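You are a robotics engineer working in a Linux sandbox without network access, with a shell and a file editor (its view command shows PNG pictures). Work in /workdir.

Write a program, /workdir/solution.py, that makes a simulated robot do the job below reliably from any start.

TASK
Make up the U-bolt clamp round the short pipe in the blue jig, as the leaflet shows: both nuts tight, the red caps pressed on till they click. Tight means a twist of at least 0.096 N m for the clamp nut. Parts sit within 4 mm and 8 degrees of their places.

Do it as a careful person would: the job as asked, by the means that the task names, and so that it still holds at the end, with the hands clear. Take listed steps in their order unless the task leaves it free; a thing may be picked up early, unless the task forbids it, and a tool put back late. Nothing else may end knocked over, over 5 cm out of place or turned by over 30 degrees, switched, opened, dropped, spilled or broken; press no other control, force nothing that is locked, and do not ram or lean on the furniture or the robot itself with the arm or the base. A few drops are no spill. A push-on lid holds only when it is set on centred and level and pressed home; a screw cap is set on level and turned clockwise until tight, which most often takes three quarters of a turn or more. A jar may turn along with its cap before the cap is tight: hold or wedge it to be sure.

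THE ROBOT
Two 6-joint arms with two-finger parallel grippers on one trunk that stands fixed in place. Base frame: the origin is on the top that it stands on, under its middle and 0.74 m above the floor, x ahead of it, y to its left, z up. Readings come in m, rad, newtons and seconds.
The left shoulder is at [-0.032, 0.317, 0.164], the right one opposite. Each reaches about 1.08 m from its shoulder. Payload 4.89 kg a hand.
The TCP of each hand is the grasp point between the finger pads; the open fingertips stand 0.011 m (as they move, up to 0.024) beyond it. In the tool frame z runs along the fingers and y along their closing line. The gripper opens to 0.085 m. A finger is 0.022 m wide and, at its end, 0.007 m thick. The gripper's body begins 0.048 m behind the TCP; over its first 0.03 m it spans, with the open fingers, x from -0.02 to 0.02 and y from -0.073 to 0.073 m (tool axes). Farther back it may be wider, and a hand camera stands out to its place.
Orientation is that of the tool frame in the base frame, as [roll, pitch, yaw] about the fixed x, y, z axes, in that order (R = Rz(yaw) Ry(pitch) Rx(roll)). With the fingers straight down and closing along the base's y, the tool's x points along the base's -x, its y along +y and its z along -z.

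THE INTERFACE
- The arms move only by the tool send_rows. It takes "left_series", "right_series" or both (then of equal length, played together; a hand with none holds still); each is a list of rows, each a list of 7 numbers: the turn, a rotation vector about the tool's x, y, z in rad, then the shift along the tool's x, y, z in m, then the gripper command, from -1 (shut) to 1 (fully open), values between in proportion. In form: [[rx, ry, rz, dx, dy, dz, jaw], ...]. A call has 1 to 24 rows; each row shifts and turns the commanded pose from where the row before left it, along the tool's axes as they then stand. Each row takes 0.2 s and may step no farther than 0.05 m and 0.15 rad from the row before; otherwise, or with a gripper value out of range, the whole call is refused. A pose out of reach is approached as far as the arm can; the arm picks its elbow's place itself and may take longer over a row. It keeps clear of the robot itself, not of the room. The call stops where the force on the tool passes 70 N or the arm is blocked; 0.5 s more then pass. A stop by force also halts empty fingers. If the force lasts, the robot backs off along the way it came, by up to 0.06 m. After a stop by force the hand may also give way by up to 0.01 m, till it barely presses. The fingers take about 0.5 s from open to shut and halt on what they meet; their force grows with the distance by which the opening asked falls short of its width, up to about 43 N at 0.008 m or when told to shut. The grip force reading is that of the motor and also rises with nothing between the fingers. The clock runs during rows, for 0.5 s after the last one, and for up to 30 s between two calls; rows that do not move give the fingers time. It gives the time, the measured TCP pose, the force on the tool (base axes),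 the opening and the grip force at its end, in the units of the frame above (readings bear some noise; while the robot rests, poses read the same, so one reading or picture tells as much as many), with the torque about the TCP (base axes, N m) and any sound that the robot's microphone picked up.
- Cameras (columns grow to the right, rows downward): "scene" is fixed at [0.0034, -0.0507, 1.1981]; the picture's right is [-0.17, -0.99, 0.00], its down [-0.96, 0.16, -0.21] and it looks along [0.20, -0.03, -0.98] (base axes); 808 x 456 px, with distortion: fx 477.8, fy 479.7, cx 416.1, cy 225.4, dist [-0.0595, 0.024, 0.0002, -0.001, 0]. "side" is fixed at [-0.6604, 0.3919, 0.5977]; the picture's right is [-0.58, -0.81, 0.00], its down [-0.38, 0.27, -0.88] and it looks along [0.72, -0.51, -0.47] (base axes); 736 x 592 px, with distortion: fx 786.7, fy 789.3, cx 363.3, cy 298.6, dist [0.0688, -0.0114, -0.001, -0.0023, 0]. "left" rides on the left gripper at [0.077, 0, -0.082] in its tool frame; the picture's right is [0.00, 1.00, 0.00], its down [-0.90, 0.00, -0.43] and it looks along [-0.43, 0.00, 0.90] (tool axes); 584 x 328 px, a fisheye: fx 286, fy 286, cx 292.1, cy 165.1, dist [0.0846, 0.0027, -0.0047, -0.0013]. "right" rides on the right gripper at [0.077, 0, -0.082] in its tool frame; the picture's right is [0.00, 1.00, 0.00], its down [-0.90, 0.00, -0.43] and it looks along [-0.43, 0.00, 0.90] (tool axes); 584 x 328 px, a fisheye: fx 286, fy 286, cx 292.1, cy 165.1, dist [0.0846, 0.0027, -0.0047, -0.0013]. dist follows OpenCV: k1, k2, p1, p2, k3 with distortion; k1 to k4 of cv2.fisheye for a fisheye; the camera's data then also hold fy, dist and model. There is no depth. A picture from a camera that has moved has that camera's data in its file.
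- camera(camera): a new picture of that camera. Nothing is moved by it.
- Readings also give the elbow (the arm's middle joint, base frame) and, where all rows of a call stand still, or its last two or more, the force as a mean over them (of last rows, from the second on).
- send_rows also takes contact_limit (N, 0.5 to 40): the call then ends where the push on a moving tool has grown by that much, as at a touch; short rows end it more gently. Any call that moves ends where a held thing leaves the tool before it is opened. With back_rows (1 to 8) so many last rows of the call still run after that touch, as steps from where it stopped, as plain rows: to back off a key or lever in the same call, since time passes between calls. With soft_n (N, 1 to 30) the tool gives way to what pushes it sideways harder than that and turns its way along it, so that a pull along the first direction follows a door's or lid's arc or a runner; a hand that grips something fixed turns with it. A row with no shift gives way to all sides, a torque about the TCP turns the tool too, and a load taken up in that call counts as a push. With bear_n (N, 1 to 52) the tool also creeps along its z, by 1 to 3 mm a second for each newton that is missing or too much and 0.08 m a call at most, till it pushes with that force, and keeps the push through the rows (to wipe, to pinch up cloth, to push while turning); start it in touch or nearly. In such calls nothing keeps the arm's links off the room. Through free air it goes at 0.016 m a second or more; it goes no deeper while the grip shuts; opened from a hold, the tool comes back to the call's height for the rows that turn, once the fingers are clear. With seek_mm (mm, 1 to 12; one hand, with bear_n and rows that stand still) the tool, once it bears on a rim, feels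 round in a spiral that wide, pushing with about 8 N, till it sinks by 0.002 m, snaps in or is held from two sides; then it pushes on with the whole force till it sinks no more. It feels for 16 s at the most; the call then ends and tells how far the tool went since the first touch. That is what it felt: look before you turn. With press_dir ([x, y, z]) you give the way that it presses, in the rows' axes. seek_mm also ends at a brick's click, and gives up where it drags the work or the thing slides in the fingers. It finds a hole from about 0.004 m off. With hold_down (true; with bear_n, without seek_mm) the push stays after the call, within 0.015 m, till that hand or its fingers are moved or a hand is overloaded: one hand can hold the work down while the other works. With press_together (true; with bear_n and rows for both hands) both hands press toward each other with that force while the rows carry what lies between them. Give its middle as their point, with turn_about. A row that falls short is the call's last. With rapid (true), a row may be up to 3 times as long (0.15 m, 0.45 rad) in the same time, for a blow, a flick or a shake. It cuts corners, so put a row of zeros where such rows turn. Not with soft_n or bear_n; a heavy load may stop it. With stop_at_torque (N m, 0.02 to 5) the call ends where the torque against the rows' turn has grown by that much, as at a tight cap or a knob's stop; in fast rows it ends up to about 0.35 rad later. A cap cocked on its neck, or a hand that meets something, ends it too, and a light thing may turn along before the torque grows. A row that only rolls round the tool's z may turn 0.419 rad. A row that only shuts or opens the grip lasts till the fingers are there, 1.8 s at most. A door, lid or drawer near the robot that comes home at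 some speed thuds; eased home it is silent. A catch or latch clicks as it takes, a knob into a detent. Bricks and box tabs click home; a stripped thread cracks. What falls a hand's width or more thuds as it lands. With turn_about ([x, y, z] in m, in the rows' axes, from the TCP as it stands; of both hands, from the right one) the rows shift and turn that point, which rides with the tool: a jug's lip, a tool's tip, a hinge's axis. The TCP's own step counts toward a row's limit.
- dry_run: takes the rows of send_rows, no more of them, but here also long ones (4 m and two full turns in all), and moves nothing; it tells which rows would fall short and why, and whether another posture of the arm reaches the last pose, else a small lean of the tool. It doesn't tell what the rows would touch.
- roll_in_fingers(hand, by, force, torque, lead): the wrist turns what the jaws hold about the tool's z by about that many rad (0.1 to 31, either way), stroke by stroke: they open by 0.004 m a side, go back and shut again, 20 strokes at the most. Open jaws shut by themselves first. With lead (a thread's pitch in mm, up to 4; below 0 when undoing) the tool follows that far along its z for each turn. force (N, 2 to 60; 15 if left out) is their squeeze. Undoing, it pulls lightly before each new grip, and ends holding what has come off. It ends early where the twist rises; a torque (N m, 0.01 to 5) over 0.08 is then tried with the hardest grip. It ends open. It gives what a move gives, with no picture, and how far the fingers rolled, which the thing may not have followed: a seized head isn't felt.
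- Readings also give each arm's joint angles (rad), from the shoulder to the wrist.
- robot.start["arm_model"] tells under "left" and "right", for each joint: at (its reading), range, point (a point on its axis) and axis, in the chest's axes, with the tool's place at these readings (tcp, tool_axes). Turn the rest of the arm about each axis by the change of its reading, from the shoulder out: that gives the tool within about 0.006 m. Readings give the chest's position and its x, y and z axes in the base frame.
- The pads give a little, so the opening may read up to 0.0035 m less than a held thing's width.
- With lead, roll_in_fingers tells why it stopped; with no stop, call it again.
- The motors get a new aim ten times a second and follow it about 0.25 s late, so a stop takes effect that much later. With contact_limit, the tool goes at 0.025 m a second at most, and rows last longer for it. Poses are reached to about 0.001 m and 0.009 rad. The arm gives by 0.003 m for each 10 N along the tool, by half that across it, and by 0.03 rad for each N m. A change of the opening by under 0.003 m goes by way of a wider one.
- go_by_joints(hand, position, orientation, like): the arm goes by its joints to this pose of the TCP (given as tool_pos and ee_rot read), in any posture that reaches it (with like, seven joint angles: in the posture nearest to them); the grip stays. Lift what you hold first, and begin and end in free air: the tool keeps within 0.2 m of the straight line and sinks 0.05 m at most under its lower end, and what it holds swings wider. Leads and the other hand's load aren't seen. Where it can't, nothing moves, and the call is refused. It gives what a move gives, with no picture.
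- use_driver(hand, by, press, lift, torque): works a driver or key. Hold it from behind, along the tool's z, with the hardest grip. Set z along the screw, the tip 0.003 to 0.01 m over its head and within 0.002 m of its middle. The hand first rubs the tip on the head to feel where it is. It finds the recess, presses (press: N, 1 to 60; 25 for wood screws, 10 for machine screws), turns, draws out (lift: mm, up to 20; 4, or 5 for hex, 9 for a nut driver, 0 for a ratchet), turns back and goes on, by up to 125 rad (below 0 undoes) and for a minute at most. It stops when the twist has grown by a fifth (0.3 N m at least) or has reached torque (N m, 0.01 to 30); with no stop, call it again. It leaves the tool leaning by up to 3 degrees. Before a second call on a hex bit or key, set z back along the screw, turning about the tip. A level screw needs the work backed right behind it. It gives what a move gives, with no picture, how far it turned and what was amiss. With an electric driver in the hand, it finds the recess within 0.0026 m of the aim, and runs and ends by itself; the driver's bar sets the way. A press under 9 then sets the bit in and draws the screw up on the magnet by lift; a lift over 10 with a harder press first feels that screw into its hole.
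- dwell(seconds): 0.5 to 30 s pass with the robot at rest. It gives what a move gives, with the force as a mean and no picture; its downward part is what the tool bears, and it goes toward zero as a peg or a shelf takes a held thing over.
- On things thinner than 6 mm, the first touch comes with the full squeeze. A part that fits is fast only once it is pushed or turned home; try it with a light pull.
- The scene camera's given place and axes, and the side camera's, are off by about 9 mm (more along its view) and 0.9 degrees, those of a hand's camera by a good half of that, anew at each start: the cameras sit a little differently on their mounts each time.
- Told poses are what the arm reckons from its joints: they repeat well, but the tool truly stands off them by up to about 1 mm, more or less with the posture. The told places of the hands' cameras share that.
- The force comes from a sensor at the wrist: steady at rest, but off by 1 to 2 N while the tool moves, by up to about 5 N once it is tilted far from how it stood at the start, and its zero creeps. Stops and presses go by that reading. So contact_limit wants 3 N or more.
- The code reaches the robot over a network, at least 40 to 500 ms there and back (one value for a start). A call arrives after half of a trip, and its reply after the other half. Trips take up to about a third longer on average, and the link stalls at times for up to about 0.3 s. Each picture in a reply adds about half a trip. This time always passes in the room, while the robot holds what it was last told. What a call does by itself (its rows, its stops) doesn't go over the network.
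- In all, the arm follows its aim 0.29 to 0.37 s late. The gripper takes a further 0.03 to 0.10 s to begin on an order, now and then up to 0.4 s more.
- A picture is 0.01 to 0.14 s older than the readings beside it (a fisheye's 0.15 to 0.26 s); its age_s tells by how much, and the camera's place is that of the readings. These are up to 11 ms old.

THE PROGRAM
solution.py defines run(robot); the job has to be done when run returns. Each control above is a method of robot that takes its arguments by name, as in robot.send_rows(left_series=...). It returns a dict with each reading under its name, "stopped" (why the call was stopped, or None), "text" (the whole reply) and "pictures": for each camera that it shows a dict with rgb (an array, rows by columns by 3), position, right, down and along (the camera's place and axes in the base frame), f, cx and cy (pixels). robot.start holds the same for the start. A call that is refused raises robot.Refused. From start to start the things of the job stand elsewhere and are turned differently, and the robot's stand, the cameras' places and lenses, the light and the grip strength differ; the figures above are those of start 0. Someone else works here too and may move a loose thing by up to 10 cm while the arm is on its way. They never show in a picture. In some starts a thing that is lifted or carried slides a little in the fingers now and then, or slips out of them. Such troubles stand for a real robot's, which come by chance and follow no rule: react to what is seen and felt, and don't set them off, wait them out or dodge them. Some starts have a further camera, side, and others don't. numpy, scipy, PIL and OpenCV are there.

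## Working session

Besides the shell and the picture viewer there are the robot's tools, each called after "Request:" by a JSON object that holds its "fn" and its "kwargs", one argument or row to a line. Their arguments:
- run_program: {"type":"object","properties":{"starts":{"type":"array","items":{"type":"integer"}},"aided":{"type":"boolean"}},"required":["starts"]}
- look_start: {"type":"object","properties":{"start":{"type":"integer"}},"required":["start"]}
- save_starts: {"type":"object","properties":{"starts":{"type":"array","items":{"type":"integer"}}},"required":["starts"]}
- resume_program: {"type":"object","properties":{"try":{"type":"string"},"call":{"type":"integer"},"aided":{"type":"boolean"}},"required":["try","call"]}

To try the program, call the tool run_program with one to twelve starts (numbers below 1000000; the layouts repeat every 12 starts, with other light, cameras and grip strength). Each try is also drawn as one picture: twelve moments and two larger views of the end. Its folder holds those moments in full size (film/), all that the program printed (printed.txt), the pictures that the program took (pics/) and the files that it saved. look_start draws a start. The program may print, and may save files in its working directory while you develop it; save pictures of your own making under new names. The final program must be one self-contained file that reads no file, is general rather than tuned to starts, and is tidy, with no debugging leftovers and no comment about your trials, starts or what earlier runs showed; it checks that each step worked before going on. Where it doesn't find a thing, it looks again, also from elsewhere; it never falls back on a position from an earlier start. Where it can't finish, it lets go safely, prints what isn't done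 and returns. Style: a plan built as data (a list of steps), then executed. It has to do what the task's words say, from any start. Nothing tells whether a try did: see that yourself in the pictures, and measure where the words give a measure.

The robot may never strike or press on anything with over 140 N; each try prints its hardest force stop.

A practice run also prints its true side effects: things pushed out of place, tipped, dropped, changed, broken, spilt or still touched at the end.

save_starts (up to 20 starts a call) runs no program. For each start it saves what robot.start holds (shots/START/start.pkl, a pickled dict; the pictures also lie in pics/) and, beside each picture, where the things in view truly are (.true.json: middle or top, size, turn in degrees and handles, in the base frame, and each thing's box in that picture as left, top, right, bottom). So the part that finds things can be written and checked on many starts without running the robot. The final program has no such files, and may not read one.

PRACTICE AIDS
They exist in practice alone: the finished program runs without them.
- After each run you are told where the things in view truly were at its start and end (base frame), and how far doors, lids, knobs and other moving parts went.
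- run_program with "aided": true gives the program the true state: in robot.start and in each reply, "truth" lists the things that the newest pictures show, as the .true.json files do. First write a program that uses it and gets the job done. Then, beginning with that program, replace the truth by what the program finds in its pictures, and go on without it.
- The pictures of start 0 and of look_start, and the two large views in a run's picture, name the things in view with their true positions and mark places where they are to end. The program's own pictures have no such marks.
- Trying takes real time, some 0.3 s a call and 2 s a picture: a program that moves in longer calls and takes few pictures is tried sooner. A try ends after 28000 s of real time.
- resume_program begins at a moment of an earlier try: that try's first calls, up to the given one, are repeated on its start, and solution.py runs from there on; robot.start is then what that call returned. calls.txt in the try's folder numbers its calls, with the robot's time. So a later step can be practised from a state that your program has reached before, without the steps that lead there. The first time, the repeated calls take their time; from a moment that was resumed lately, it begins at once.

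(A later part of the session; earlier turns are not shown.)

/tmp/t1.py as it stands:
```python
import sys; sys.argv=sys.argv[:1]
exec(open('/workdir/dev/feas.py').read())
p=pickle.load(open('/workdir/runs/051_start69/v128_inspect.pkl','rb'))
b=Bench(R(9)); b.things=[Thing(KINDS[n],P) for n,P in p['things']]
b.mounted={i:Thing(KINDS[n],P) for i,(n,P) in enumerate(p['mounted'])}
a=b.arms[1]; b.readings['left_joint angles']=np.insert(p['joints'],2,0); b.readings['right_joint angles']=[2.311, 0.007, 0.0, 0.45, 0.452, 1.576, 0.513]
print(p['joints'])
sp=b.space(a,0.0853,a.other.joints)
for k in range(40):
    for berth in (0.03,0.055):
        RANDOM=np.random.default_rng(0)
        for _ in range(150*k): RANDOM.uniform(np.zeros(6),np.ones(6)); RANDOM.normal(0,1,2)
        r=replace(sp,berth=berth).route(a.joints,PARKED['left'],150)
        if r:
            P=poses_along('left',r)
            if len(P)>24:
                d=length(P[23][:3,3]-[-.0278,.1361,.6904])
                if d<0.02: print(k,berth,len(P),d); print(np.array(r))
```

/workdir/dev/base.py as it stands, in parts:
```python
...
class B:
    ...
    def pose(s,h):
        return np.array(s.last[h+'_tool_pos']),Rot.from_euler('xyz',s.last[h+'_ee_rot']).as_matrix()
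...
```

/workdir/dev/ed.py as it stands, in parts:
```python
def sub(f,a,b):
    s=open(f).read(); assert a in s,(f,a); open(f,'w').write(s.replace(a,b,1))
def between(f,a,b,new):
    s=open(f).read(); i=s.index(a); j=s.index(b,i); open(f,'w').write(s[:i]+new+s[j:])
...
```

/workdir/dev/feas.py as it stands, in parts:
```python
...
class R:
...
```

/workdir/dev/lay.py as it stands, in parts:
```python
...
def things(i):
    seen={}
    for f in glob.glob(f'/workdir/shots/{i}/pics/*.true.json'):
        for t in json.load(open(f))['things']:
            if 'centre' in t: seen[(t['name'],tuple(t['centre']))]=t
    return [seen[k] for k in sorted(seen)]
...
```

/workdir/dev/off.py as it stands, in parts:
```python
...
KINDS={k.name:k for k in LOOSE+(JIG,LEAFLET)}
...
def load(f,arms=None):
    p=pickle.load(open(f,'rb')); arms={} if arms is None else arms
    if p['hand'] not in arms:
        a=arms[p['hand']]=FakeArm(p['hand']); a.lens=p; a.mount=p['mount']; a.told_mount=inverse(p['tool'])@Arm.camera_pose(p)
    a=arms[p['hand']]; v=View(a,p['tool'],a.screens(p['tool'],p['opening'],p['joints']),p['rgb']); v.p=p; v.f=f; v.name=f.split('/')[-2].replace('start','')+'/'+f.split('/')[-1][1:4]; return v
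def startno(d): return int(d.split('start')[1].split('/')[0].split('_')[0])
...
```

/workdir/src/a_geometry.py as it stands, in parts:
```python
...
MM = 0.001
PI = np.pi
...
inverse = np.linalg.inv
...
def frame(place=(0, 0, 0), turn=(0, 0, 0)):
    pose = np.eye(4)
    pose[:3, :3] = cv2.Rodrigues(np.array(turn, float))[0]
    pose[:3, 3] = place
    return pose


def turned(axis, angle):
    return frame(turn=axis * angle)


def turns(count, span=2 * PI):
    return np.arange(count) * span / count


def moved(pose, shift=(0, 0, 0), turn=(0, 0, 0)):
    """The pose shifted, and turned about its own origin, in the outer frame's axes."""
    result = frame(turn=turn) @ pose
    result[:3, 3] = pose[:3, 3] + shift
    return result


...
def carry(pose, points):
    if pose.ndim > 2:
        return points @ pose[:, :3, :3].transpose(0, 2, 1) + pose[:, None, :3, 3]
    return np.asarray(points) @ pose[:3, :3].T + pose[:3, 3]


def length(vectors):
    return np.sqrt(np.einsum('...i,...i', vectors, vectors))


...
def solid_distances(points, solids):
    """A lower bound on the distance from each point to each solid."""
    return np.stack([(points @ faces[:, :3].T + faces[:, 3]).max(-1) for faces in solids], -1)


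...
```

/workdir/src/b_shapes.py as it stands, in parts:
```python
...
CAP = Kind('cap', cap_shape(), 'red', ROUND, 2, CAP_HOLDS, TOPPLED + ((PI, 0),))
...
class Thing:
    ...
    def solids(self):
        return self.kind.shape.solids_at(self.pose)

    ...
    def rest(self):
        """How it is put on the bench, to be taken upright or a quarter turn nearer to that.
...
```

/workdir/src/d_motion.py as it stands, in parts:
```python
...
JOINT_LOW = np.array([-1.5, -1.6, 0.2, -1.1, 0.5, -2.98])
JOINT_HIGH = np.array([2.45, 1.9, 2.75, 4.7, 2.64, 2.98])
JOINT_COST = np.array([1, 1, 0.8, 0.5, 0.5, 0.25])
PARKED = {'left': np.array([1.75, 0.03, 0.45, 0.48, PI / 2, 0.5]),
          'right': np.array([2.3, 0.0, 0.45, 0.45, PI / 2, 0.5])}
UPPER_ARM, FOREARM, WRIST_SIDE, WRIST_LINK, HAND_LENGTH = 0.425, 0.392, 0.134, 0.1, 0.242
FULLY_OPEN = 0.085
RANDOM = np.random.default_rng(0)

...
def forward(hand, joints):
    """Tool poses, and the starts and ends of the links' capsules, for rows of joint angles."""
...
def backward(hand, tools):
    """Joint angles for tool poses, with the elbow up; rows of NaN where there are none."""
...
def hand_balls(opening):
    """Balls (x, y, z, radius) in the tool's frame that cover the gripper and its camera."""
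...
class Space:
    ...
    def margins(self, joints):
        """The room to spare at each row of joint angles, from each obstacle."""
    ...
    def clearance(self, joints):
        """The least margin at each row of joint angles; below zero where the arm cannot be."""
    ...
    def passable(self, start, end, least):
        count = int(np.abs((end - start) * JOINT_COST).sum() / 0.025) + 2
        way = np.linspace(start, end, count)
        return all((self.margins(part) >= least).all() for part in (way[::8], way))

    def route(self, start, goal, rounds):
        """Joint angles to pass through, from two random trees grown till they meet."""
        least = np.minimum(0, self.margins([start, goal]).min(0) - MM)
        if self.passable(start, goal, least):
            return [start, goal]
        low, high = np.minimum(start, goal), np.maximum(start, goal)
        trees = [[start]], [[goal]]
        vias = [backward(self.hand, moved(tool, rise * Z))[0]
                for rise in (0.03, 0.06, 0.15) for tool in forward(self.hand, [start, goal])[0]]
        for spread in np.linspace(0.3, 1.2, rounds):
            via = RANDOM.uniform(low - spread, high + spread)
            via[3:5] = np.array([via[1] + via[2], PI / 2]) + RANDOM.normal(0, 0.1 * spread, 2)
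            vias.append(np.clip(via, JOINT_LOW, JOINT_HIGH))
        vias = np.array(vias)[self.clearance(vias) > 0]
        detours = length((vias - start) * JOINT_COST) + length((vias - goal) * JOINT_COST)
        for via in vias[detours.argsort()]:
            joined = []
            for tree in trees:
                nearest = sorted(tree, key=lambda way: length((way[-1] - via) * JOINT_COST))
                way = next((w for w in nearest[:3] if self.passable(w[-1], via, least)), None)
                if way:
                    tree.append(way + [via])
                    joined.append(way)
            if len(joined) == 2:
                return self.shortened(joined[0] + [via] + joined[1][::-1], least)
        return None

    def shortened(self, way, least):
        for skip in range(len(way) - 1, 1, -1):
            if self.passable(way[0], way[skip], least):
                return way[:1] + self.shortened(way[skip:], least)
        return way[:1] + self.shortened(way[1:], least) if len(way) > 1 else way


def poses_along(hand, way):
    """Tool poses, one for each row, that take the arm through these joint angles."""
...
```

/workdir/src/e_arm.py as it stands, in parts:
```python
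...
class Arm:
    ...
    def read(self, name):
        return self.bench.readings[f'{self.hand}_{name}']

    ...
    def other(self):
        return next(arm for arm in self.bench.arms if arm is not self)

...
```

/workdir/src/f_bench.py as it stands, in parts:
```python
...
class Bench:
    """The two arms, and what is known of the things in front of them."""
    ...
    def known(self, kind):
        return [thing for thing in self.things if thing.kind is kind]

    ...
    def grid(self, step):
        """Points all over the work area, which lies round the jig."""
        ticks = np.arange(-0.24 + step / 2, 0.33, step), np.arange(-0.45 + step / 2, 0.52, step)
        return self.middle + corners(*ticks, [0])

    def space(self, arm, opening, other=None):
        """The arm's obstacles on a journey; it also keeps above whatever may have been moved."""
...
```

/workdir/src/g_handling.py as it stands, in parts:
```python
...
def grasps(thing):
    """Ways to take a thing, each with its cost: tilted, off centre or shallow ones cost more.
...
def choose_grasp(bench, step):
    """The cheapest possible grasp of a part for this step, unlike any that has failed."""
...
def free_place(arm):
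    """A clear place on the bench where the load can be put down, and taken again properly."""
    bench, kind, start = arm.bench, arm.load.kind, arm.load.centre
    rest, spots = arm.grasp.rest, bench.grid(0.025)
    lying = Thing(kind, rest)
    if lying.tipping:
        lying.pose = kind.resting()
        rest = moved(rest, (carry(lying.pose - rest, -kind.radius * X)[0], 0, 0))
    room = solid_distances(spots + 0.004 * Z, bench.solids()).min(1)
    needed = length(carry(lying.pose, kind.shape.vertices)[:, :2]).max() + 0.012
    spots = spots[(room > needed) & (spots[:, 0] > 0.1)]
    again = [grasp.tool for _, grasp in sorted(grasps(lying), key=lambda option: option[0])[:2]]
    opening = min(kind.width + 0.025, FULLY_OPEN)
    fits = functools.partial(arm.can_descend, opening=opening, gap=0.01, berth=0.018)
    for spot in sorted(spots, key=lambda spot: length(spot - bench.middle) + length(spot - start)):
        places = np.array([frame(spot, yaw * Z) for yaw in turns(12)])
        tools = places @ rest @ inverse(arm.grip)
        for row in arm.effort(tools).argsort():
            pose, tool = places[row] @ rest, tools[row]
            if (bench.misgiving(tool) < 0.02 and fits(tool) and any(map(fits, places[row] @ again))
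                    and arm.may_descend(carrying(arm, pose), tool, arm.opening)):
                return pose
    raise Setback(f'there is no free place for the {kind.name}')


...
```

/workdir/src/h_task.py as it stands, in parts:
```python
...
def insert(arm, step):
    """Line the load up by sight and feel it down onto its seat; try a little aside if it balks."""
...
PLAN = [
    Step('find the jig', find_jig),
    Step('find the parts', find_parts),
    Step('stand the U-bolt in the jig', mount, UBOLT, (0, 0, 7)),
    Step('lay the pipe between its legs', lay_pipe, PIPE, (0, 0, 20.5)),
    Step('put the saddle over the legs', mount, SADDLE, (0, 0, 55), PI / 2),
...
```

View /workdir/runs/053_start69/film.png

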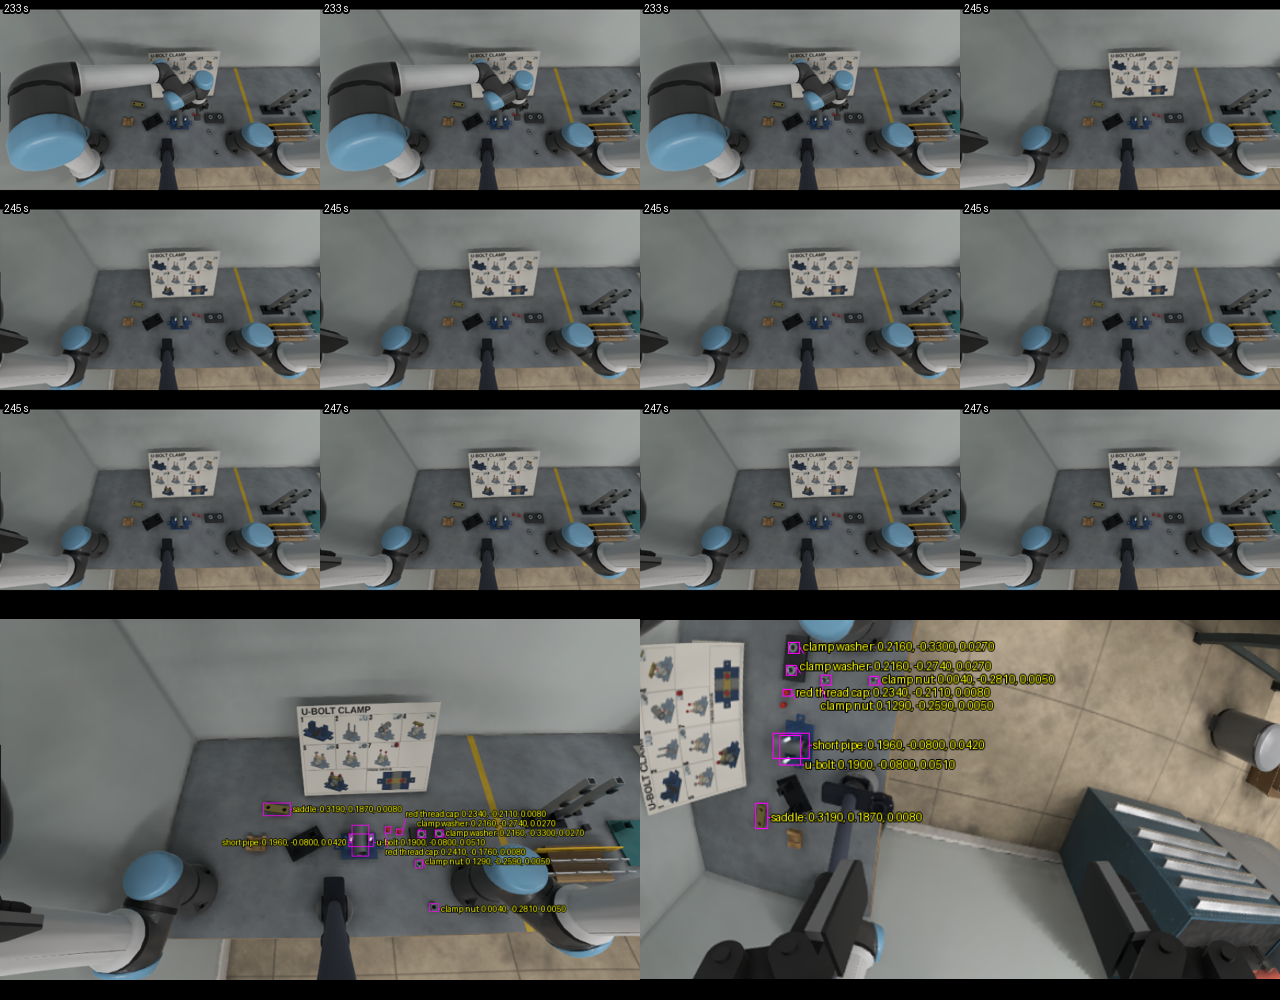

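```bash
cd /workdir && cat > /tmp/t2.py <<'E'
exec(open('/tmp/t1.py').read().split('for k in')[0])
S=p['joints']
for G in (PARKED['left'],):
    m=sp.margins(np.linspace(S,G,21))*1000
    print(m[:,[4,5,17]].round().T)
# all work postures seen
import itertools
Js={'left':[],'right':[]}
for f in glob.glob('/workdir/runs/050_*/v*.pkl'):
    if any(t in f for t in('inspect','calib','search','upright')):
        q=pickle.load(open(f,'rb')); Js[q['hand']].append(q['joints'])
pickle.dump(Js,open('/tmp/Js.pkl','wb'))
for h in Js:
    arm=[x for x in b.arms if x.hand==h][0]; s=b.space(arm,.085)
    M=np.array([s.margins(np.linspace(j,PARKED[h],41))[8:].min(0) for j in Js[h]])*1000
    print(h,len(M)); print(np.percentile(M,[0,10,50],axis=0).round()); print((s.margins(PARKED[h])*1000).round())
E
OMP_NUM_THREADS=1 python /tmp/t2.py
```

```text
[1.07  0.293 1.78  2.072 1.573 1.073]
[[ 134.  138.  141.  123.  107.   95.   85.   74.   62.   39.   18.   -6.  -31.  -54.  -61.  -39.  -66.  -71.  -32.    9.   50.]
 [ 246.  247.  249.  252.  255.  259.  225.  187.  149.  111.   74.   38.    5.  -26.  -60. -100. -129. -114.  -83.  -44.   -2.]
 [  19.   19.   19.   19.   19.   19.   19.   19.   19.   19.   19.   19.   19.   19.   19.   18.   12.    7.    2.   -4.   -9.]]
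left 154
[[ 153.  -12.  116.  112.  -85. -145.  135.   91.   69.   -5.   11.   76.  162.  128.  221.  134.  143. -120.  151.  150.  228.  153.  185.  135.]
 [ 170.   -1.  136.  127.  -80. -129.  149.  129.  200.  112.  109.  133.  202.  169.  355.  333.  192.   -9.  259.  330.  330.  226.  186.  136.]
 [ 193.   23.  157.  144.  -76. -120.  218.  193.  248.  155.  141.  151.  220.  195.  427.  402.  192.   -9.  295.  375.  376.  248.  189.  139.]]
[[295. 185. 299. 323.  50.  -2. 665. 678. 569. 513. 334. 323. 342. 348. 554. 500. 192.  -9. 484. 671. 693. 248. 621. 571.]]
right 150
[[ 146.  -70.  105.  104. -105. -118.  150.  107.   -3.  -57.  -43.   71.   31.  -40.  246.  208.  133.  110.  171.   59.    8.  168.  187.  137.]
 [ 150.  -65.  111.  114. -101.  -82.  208.  193.  185.  161.  110.  140.   72.   23.  277.  244.  187.  329.  277.   59.    8.  247.  188.  138.]
 [ 168.  -36.  121.  122.  -85.  -58.  310.  293.  255.  235.  176.  184.  111.   67.  351.  317.  187.  402.  328.   59.    8.  256.  195.  145.]]
[[295. 302. 323. 299. 197. 141. 665. 678. 637. 634. 405. 404. 323. 332. 550. 495. 187. 722. 484.  59.   8. 256. 627. 577.]]
```

```bash
cd /workdir && cat > /tmp/e.py <<'E'
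exec(open('dev/ed.py').read())
between(M,'    def route(self','    def shortened','''    def route(self, start, goal, rounds):
        """Joint angles to pass through, from two trees grown from both ends till they meet."""
        least = np.minimum(0, self.margins([start, goal]).min(0) - MM)
        if self.passable(start, goal, least):
            return [start, goal]
        trees = [[start]], [[goal]]
        for via in self.vias(start, goal, rounds):
            joined = []
            for tree in trees:
                nearest = sorted(tree, key=lambda way: length((way[-1] - via) * JOINT_COST))
                way = next((w for w in nearest[:3] if self.passable(w[-1], via, least)), None)
                if way:
                    tree.append(way + [via])
                    joined.append(way)
            if len(joined) == 2:
                return self.shortened(joined[0] + [via] + joined[1][::-1], least)
        return None

    def vias(self, start, goal, rounds):
        """Clear postures to go by: first the two ends raised or swung round, then random ones."""
        ends = np.array([start, goal])
        plain = [backward(self.hand, moved(tool, rise * Z))[0]
                 for rise in (0.03, 0.06, 0.15) for tool in forward(self.hand, ends)[0]]
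        plain += [np.append(swing, end[1:]) for end in ends for swing in np.arange(0, 1.3, 0.3)]
        spread = np.linspace(0.3, 1.2, rounds)[:, None]
        drawn = RANDOM.uniform(ends.min(0) - spread, ends.max(0) + spread)
        drawn[:, 2] = np.maximum(drawn[:, 2], LEAST_BEND)
        drawn[:, 3], drawn[:, 4] = drawn[:, 1] + drawn[:, 2], PI / 2
        drawn[:, 3:5] += RANDOM.normal(0, 0.1 * spread, (rounds, 2))
        for vias in np.array(plain), np.clip(drawn, JOINT_LOW, JOINT_HIGH):
            yield from sorted(vias[self.clearance(vias) > 0],
                              key=lambda via: length((via - ends) * JOINT_COST).sum())

''')
sub(M,"FULLY_OPEN = 0.085\n","LEAST_BEND, FULLY_OPEN = 0.45, 0.085\n")
E
cat dev/ed.py; python /tmp/e.py; sed -n '/    def vias/,/    def shortened/p' src/d_motion.py | tail -5
cat > /tmp/t3.py <<'E'
exec(open('/tmp/t1.py').read().split('for k in')[0])
Js=pickle.load(open('/tmp/Js.pkl','rb'))
from collections import Counter
for h in Js:
    arm=[x for x in b.arms if x.hand==h][0]; s=b.space(arm,.085); C=Counter(); N=[]
    for j in Js[h][::2]:
        for A,B in ((j,PARKED[h]),(PARKED[h],j)):
            r=s.route(A,B,150)
            C[r and (len(r),all(np.allclose(v[1:],PARKED[h][1:]) or np.allclose(v[4:],j[4:],atol=.01) for v in r))]+=1
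            if r: N.append(len(poses_along(h,r)))
    print(h,C,np.percentile(N,[50,100]))
    C=Counter(); N=[]
    for j,k in zip(Js[h][::2],Js[h][7::2]):
        r=s.route(j,k,150); C[r and len(r)]+=1
        if r: N.append(len(poses_along(h,r)))
    print(C,np.percentile(N,[50,100]))
E
OMP_NUM_THREADS=1 python /tmp/t3.py
```

```text
def sub(f,a,b):
    s=open(f).read(); assert a in s,(f,a); open(f,'w').write(s.replace(a,b,1))
def between(f,a,b,new):
    s=open(f).read(); i=s.index(a); j=s.index(b,i); open(f,'w').write(s[:i]+new+s[j:])
G,S,V,M,A,B,H,T=('/workdir/src/'+n+'.py' for n in 'a_geometry b_shapes c_vision d_motion e_arm f_bench g_handling h_task'.split())
        for vias in np.array(plain), np.clip(drawn, JOINT_LOW, JOINT_HIGH):
            yield from sorted(vias[self.clearance(vias) > 0],
                              key=lambda via: length((via - ends) * JOINT_COST).sum())

    def shortened(self, way, least):
[1.07  0.293 1.78  2.072 1.573 1.073]
left Counter({None: 134, (4, False): 19, (5, False): 1}) [31.5 45. ]
Counter({2: 70, 4: 2, 3: 2}) [13. 37.]
right Counter({(4, False): 87, (3, False): 43, (2, True): 10, (3, True): 7, (5, False): 2, (4, True): 1}) [30.5 54. ]
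Counter({2: 71, 4: 1}) [13. 36.]
```

```bash
cd /workdir && cat > /tmp/t2.py <<'E'
exec(open('/tmp/t1.py').read().split('for k in')[0])
print(np.linspace(.9,1.8,10))
for G in (PARKED['left'],[1.75,0.0,0.45,.45,PI/2,.5],[1.75,0.0,0.4,.4,PI/2,.5],[1.75,0.03,0.45,.48,PI/2,1.5]):
    m=sp.margins([np.append(s,G[1:]) for s in np.linspace(.9,1.8,10)])*1000
    print(G); print(m[:,[4,5,17]].round().T)
E
OMP_NUM_THREADS=1 python /tmp/t2.py
```

```text
[1.07  0.293 1.78  2.072 1.573 1.073]
[0.9 1.  1.1 1.2 1.3 1.4 1.5 1.6 1.7 1.8]
[1.75  0.03  0.45  0.48  1.571 0.5  ]
[[177. 150. 116.  85.  57.  37.  22.  22.  38.  63.]
 [103.  77.  47.  20.  -3. -21. -29. -25. -11.   7.]
 [ 19.  19.  19.  19.  19.  19.  19.  15.  -1. -17.]]
[1.75, 0.0, 0.45, 0.45, 1.5707963267948966, 0.5]
[[176. 145. 115.  88.  67.  50.  41.  45.  62.  86.]
 [104.  76.  50.  27.   9.  -3.  -7.  -1.  13.  30.]
 [ 19.  19.  19.  19.  19.  19.  19.  15.  -1. -17.]]
[1.75, 0.0, 0.4, 0.4, 1.5707963267948966, 0.5]
[[174. 144. 117.  93.  76.  62.  57.  63.  80. 103.]
 [102.  76.  53.  34.  20.  12.  11.  18.  32.  49.]
 [ 19.  19.  19.  19.  19.  19.  19.  15.  -1. -17.]]
[1.75, 0.03, 0.45, 0.48, 1.5707963267948966, 1.5]
[[153. 119.  88.  60.  40.  30.  33.  17.  16.  27.]
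 [ 77.  50.  28.  13.  -3. -21. -29. -25. -11.   7.]
 [ 19.  19.  19.  19.  19.  19.  19.  15.  -1. -17.]]
```

```bash
cd /workdir && cat > /tmp/e.py <<'E'
exec(open('dev/ed.py').read())
sub(M,"np.array([1.75, 0.03, 0.45, 0.48, PI / 2, 0.5])","np.array([1.58, 0.0, 0.4, 0.4, PI / 2, 0.5])")
sub(M,"LEAST_BEND, FULLY_OPEN = 0.45,","LEAST_BEND, FULLY_OPEN = 0.4,")
E
python /tmp/e.py; OMP_NUM_THREADS=1 python /tmp/t3.py
```

```text
[1.07  0.293 1.78  2.072 1.573 1.073]
left Counter({(3, True): 150, (4, True): 4}) [24. 29.]
Counter({2: 70, 4: 2, 3: 2}) [13. 37.]
right Counter({(4, False): 86, (3, False): 48, (2, True): 10, (3, True): 6}) [30. 54.]
Counter({2: 71, 4: 1}) [13. 36.]
```

```bash
cd /workdir && cat > /tmp/e.py <<'E'
exec(open('dev/ed.py').read())
sub(M,"np.array([2.3, 0.0, 0.45, 0.45, PI / 2, 0.5])","np.array([2.3, 0.0, 0.4, 0.4, PI / 2, 0.5])")
E
python /tmp/e.py; OMP_NUM_THREADS=1 python /tmp/t3.py; grep -n -B12 -A2 "no free place" runs/051_start71/log.txt | cut -c1-220 | head -40; ls runs/051_start71/v5[4-6]*.pkl runs/051_start72/v[56][089]*.pkl
```

```text
[1.07  0.293 1.78  2.072 1.573 1.073]
left Counter({(3, True): 150, (4, True): 4}) [24. 29.]
Counter({2: 70, 4: 2, 3: 2}) [13. 37.]
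right Counter({(3, True): 138, (2, True): 10, (4, True): 2}) [29. 40.]
Counter({2: 71, 4: 1}) [13. 36.]
733-#558 look come_down<pick_up<pick_up
734-    keep v558 cap [ 138. -100.] 0.72 err 0.0
735-#560 feel<come_down<pick_up r 1133.0 cpu81 [ 121.9 -104.9   71.2] F [0.2, -2.0, 0.3] op 0.0331 0.1  
736-    AIM [ 121.1 -104.5   65.4]
737-#561 glide<settle<settle r 1134.1 cpu81 [ 122.1 -105.    65.8] F [-0.8, -2.1, 0.5] op 0.0331 0.1  
738-#562 glide<settle<settle r 1135.1 cpu81 [ 120.7 -104.4   65.9] F [-0.5, -2.2, 0.6] op 0.0331 0.0  
739-#563 glide<settle<settle r 1136.2 cpu81 [ 120.7 -104.4   65.9] F [-0.2, -2.2, 0.8] op 0.0331 0.0  
740-#564 glide<settle<settle r 1137.2 cpu81 [ 120.7 -104.4   65.9] F [-0.2, -2.0, 0.8] op 0.0331 0.1  
741-#565 feel<come_down<pick_up r 1140.0 cpu81 [ 121.  -104.5   25.5] F [-0.7, -1.7, 0.3] op 0.0331 0.1  
742-#566 jaws<close_on<pick_up r 1141.1 cpu81 [ 121.  -104.5   25.5] F [-0.9, -1.4, 0.7] op 0.0156 28.6  
743-#567 glide<pick_up<pick_up r 1142.7 cpu81 [ 121.1 -104.8   45.2] F [-0.4, -1.6, 0.0] op 0.0156 28.9  
744-#568 glide<rise<pick_up r 1144.6 cpu81 [ 121.4 -104.7  147.2] F [-0.5, -2.3, 0.0] op 0.0156 29.2  
745:SETBACK there is no free place for the cap
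746-#570 glide<withdraw<back_off r 1156.1 cpu92 [ 121.4 -104.7  147. ] F [-0.4, -1.4, 0.2] op 0.0156 28.6  
747:SETBACK there is no free place for the cap
748-#572 glide<withdraw<back_off r 1167.2 cpu102 [ 121.4 -104.7  147. ] F [-1.1, -1.6, 0.1] op 0.0156 28.1  
749:SETBACK there is no free place for the cap
750-#574 glide<withdraw<back_off r 1178.0 cpu111 [ 121.4 -104.7  147. ] F [-0.9, -1.7, 0.1] op 0.0156 29.1  
751:SETBACK there is no free place for the cap
752-#576 glide<withdraw<back_off r 1189.6 cpu122 [ 121.4 -104.7  147. ] F [-0.7, -1.8, -0.1] op 0.0156 28.3  
753:SETBACK there is no free place for the cap
754-#578 glide<withdraw<back_off r 1201.6 cpu133 [ 121.4 -104.7  147. ] F [-0.8, -1.7, -0.1] op 0.0156 29.1  
755:SETBACK there is no free place for the cap
756-#580 glide<withdraw<back_off r 1213.7 cpu144 [ 121.4 -104.7  147. ] F [-0.5, -1.9, 0.1] op 0.0156 28.7  
757:SETBACK there is no free place for the cap
758-#582 glide<withdraw<back_off r 1225.1 cpu154 [ 121.4 -104.7  147. ] F [-0.2, -2.0, -0.1] op 0.0156 28.8  
759:SETBACK there is no free place for the cap
760-#584 glide<withdraw<back_off r 1236.6 cpu164 [ 121.4 -104.7  147. ] F [-0.7, -1.9, 0.7] op 0.0156 29.2  
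761:SETBACK there is no free place for the cap
762-#586 glide<withdraw<back_off r 1248.6 cpu175 [ 121.4 -104.7  147. ] F [-0.7, -2.0, 0.7] op 0.0156 29.0  
763:SETBACK there is no free place for the cap
764-STEP let go #586
765-#587 follow<travel<put_down r 1260.9 cpu187 [ 121.4 -104.7  147. ] F [-0.8, -1.6, 0.9] op 0.0156 29.1  
runs/051_start71/v544_inspect.pkl
runs/051_start71/v546_search.pkl
runs/051_start71/v555_come_down.pkl
runs/051_start71/v558_come_down.pkl
runs/051_start72/v583_inspect.pkl
runs/051_start72/v588_come_down.pkl
runs/051_start72/v593_come_down.pkl
runs/051_start72/v596_come_down.pkl
```

```bash
cd /workdir && cat > /tmp/t4.py <<'E'
import sys; sys.argv=sys.argv[:1]
exec(open('/workdir/dev/feas.py').read())
def state(d,f):
    p=pickle.load(open(f'/workdir/runs/{d}/{f}.pkl','rb')); cal=pickle.load(open(f'/workdir/runs/{d}/cal.pkl','rb'))
    b=Bench(R(startno(d)%12)); b.things=[Thing(KINDS[n],P) for n,P in p['things']]
    for s,(n,P) in zip([s for s in PLAN if s.action in(mount,lay_pipe)],p['mounted']): b.mounted[s]=Thing(KINDS[n],P)
    for a in b.arms: a.mount,a.jig=cal[a.hand]; b.readings[a.hand+'_joint angles']=np.insert(PARKED[a.hand] if a.hand!=p['hand'] else p['joints'],2,0)
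    return b,p
if __name__=='__main__':
  for d,f in (('051_start71','v558_come_down'),('051_start72','v596_come_down')):
    b,p=state(d,f); print([t.pose[:3,2:].T for t in b.known(CAP)])
    st=[s for s in PLAN if s.kind is CAP][0]
    g=choose_grasp(b,st); a=g.arm; print(g.hold,g.tool[:3],g.rest[:3],(g.rest@g.local)[:3],sep='\n')
    tool=g.rest@g.local
    for op in (0.041,0.028):
        B=hand_balls(op); print(op,np.sort(carry(tool,B[:,:3])[:,2]-B[:,3])[:4])
    lying=Thing(CAP,g.rest)
    for c,gg in sorted(grasps(lying),key=lambda o:o[0])[:6]:
        B=hand_balls(.041); print(round(c,1),gg.final,gg.tool[2,:3],np.sort(carry(gg.tool,B[:,:3])[:,2]-B[:,3])[:2])
E
OMP_NUM_THREADS=1 python /tmp/t4.py
```

```text
[array([[ 0.   , -0.   , -1.   ],
       [ 0.14 , -0.099,  0.014]])]
Hold(point=(0, 0, 6.4), span=16, depth=4.5, turn=array([0.   , 3.142, 0.   ]), least=-1)
[[ 0.683  0.259  0.683  0.123]
 [ 0.183 -0.966  0.183 -0.103]
 [ 0.707  0.    -0.707  0.025]]
[[ 0.     0.    -1.     0.007]
 [ 0.     1.     0.     0.   ]
 [ 1.     0.     0.     0.008]]
[[ 0.707  0.    -0.707  0.018]
 [ 0.    -1.    -0.     0.   ]
 [-0.707  0.    -0.707  0.025]]
0.041 [0.003 0.003 0.008 0.008]
0.028 [0.002 0.002 0.007 0.007]
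74.8 False [ 0.707  0.    -0.707] [0.003 0.003]
74.8 False [-0.707  0.    -0.707] [0.003 0.003]
138.9 False [ 0.707  0.    -0.707] [0.003 0.003]
138.9 False [-0.707  0.    -0.707] [0.003 0.003]
140.5 False [ 0.707  0.    -0.707] [0.005 0.005]
140.5 False [-0.707  0.    -0.707] [0.005 0.005]
[array([[ 0.   , -0.   , -1.   ],
       [ 0.125, -0.205,  0.014]])]
Hold(point=(0, 0, 6.4), span=16, depth=4.5, turn=array([0.   , 3.142, 0.   ]), least=-1)
[[ 0.683  0.259  0.683  0.108]
 [ 0.183 -0.966  0.183 -0.21 ]
 [ 0.707  0.    -0.707  0.025]]
[[ 0.     0.    -1.     0.007]
 [ 0.     1.     0.     0.   ]
 [ 1.     0.     0.     0.008]]
[[ 0.707  0.    -0.707  0.018]
 [ 0.    -1.    -0.     0.   ]
 [-0.707  0.    -0.707  0.025]]
0.041 [0.003 0.003 0.008 0.008]
0.028 [0.002 0.002 0.007 0.007]
74.8 False [ 0.707  0.    -0.707] [0.003 0.003]
74.8 False [-0.707  0.    -0.707] [0.003 0.003]
138.9 False [ 0.707  0.    -0.707] [0.003 0.003]
138.9 False [-0.707  0.    -0.707] [0.003 0.003]
140.5 False [ 0.707  0.    -0.707] [0.005 0.005]
140.5 False [-0.707  0.    -0.707] [0.005 0.005]
```

```bash
cd /workdir && cat > /tmp/t5.py <<'E'
__name__='x'; exec(open('/tmp/t4.py').read())
for d,f in (('051_start71','v558_come_down'),('051_start72','v596_come_down')):
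    b,p=state(d,f)
    st=[s for s in PLAN if s.kind is CAP][0]
    g=choose_grasp(b,st); arm=a=g.arm; b.things.remove(g.thing); a.grasp=g; a.load=Thing(CAP,g.thing.pose@turned(Z,g.spin)); a.grip=inverse(g.local)
    bench=b; kind=CAP; rest=g.rest; spots=b.grid(.025); lying=Thing(kind,rest)
    room = solid_distances(spots + 0.004 * Z, bench.solids()).min(1)
    needed = length(carry(lying.pose, kind.shape.vertices)[:, :2]).max() + 0.012
    spots = spots[(room > needed) & (spots[:, 0] > 0.1)]
    again = [grasp.tool for _, grasp in sorted(grasps(lying), key=lambda option: option[0])[:2]]
    opening = min(kind.width + 0.025, FULLY_OPEN)
    fits = functools.partial(arm.can_descend, opening=opening, gap=0.01, berth=0.018)
    fo = functools.partial(arm.other.can_descend, opening=opening, gap=0.01, berth=0.018)
    print(d,a.hand,len(spots)); n=0
    for spot in spots[::3]:
        places = np.array([frame(spot, yaw * Z) for yaw in turns(12)])
        tools = places @ rest @ inverse(arm.grip)
        A=''.join('x' if fits(t) else '.' for t in tools); 
        if 'x' in A and n<25:
            n+=1; print(spot[:2],A,''.join('x' if fits(t@turned(Z,PI)) else '.' for t in tools),''.join('x' if any(map(fits,P@again)) else '.' for P in places),''.join('x' if any(map(fo,P@again)) else '.' for P in places))
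E
OMP_NUM_THREADS=1 python /tmp/t5.py
```

```text
051_start71 right 405
[0.112 0.183] .....x...... .....x...... ...........x ............
[0.137 0.208] ......x..... ......x..... x........... ............
[0.137 0.283] .......x...x .......x...x .x...x...... .....x......
[ 0.187 -0.517] .x.......... .x.......... .......x.... ............
[ 0.187 -0.442] .x.......... .x.......... .......x.... ............
[ 0.187 -0.367] x.x......... x.x......... ......x.x... ............
[ 0.212 -0.467] .xx......... .xx......... .......xx... ............
[ 0.212 -0.392] x........... x.x......... ......x.x... ............
[ 0.212 -0.317] ..x......... ..x........x .....x..x... ............
[ 0.212 -0.242] ..x......... ..x......... ........x... ............
[0.212 0.383] x........... x........x.. ...x..x..... ....xx......
[ 0.237 -0.517] .x.......... .x.......... .......x.... ............
[ 0.237 -0.442] ..x......... ..x......... ........x... ............
[ 0.237 -0.367] x..x........ x.xx........ ......x.xx.. ............
[ 0.237 -0.217] ..........x. ..........x. ....x....... x..x........
[ 0.262 -0.492] .x.......... .x.......... .......x.... ..........x.
[0.262 0.333] .......x.... .......x.... .x.......... ....xx......
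[ 0.287 -0.492] .x.......... .x.......... .......x.... ............
[ 0.287 -0.017] ...x........ ...xx....... .........xx. .........xx.
[0.287 0.058] ...x........ ...x.x...... .........x.x ...........x
[0.287 0.133] ...x........ ...x........ .........x.. ...x........
[0.287 0.208] ...x........ ..xx........ ........xx.. .......x....
[0.287 0.283] ......x..... ......xx.... xx.......... ...xx.x.....
[0.287 0.433] ........x... ............ ..x......... ...xx.......
[ 0.312 -0.467] .x.......... .x.......... .......x.... ............
051_start72 left 351
[ 0.112 -0.242] ......x..... ......x..... x........... ...........x
[ 0.162 -0.292] ...........x ...........x .....x...... ......x.....
[0.187 0.408] ..........xx ..........xx ....xx...... ............
[0.187 0.483] ...........x ...........x .....x...... ............
[0.212 0.383] ...........x .........x.x ...x.x...... ............
[0.212 0.458] ..........xx ..........xx ....xx...... ............
[0.237 0.283] .x.......... xx.......... ......xx.... x...........
[0.237 0.358] ...........x x........x.x ...x.xx..... ............
[0.237 0.433] ..........xx ..........xx ....xx...... ............
[ 0.262 -0.467] ....x....... ............ ..........x. ........x...
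[ 0.262 -0.092] .........x.. ........xx.. ..xx........ ............
[0.262 0.258] .x.......... xx.......... ......xx.... ............
[0.262 0.408] .........xxx .........xxx ...xxx...... ............
[0.262 0.483] ..........x. ..........x. ....x....... ............
[ 0.287 -0.417] ....x....... ............ ..........x. ........xx..
[ 0.287 -0.192] ........xx.. ......xxxx.. xxxx........ ..........xx
[0.287 0.233] .x.......... .x.......... .......x.... ..........x.
[0.287 0.383] .........x.x .........x.x ...x.x...... .x..........
[0.287 0.458] ..........xx ..........xx ....xx...... ............
[ 0.312 -0.367] .....x...... .....x...... ...........x .........x..
[ 0.312 -0.292] ......x..... ......x..... x........... ..........x.
[ 0.312 -0.217] .......xx... ......xxx... xxx......... ...........x
[0.312 0.233] .x.......... .x.......... .......x.... ..........x.
[0.312 0.383] ...........x ...........x .....x...... ............
[0.312 0.458] .........xxx .........xxx ...xxx...... ............
```

```bash
cd /workdir && cat > /tmp/e.py <<'E'
exec(open('dev/ed.py').read())
sub(H,'''    """A clear place on the bench where the load can be put down, and taken again properly."""''','''    """A clear place for the load, where it can be taken again: in the best way, or from above."""''')
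sub(H,'''    again = [grasp.tool for _, grasp in sorted(grasps(lying), key=lambda option: option[0])[:2]]
''','''    spots = sorted(spots, key=lambda spot: length(spot - bench.middle) + length(spot - start))
    retakes = [grasp.tool for _, grasp in sorted(grasps(lying), key=lambda option: option[0])]
    steepest = min(retakes, key=lambda tool: round(tool[2, 2], 2))
''')
sub(H,'''    for spot in sorted(spots, key=lambda spot: length(spot - bench.middle) + length(spot - start)):
''','''    for again, spot in itertools.product((retakes[:2], [steepest]), spots):
''')
E
python /tmp/e.py; cat > /tmp/t5.py <<'E'
__name__='x'; exec(open('/tmp/t4.py').read())
for d,f in (('051_start71','v558_come_down'),('051_start72','v596_come_down')):
    b,p=state(d,f)
    st=[s for s in PLAN if s.kind is CAP][0]
    for k in range(6):
        t0=time.time()
        g=choose_grasp(b,st); a=g.arm; print(d,a.hand,g.final,g.tool[:3,2],g.tool[:3,3])
        if g.final: break
        b.things.remove(g.thing); a.grasp=g; a.load=Thing(CAP,g.thing.pose@turned(Z,g.spin)); a.grip=inverse(g.local)
        P=free_place(a); a.load=None; b.things.append(Thing(CAP,P)); print('   ->',P[:3,2],P[:3,3],round(time.time()-t0))
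E
OMP_NUM_THREADS=1 python /tmp/t5.py
```

```text
051_start71 right False [ 0.683  0.183 -0.707] [ 0.123 -0.103  0.025]
   -> [ 1. -0.  0.] [ 0.104 -0.142  0.008] 9
051_start71 right False [-0. -0. -1.] [ 0.111 -0.142  0.027]
   -> [ 0.5   -0.866  0.   ] [ 0.233 -0.211  0.008] 2
051_start71 right False [-0.354  0.612 -0.707] [ 0.246 -0.233  0.025]
   -> [0. 0. 1.] [ 0.237 -0.192  0.   ] 1
051_start71 right True [-0. -0. -1.] [ 0.237 -0.192  0.027]
051_start72 left False [ 0.683  0.183 -0.707] [ 0.108 -0.21   0.025]
   -> [ 1. -0.  0.] [ 0.105 -0.217  0.008] 7
051_start72 left False [-0.707  0.    -0.707] [ 0.13  -0.217  0.025]
   -> [0. 0. 1.] [ 0.112 -0.217  0.   ] 1
051_start72 left True [ 0. -0. -1.] [ 0.112 -0.217  0.027]
```

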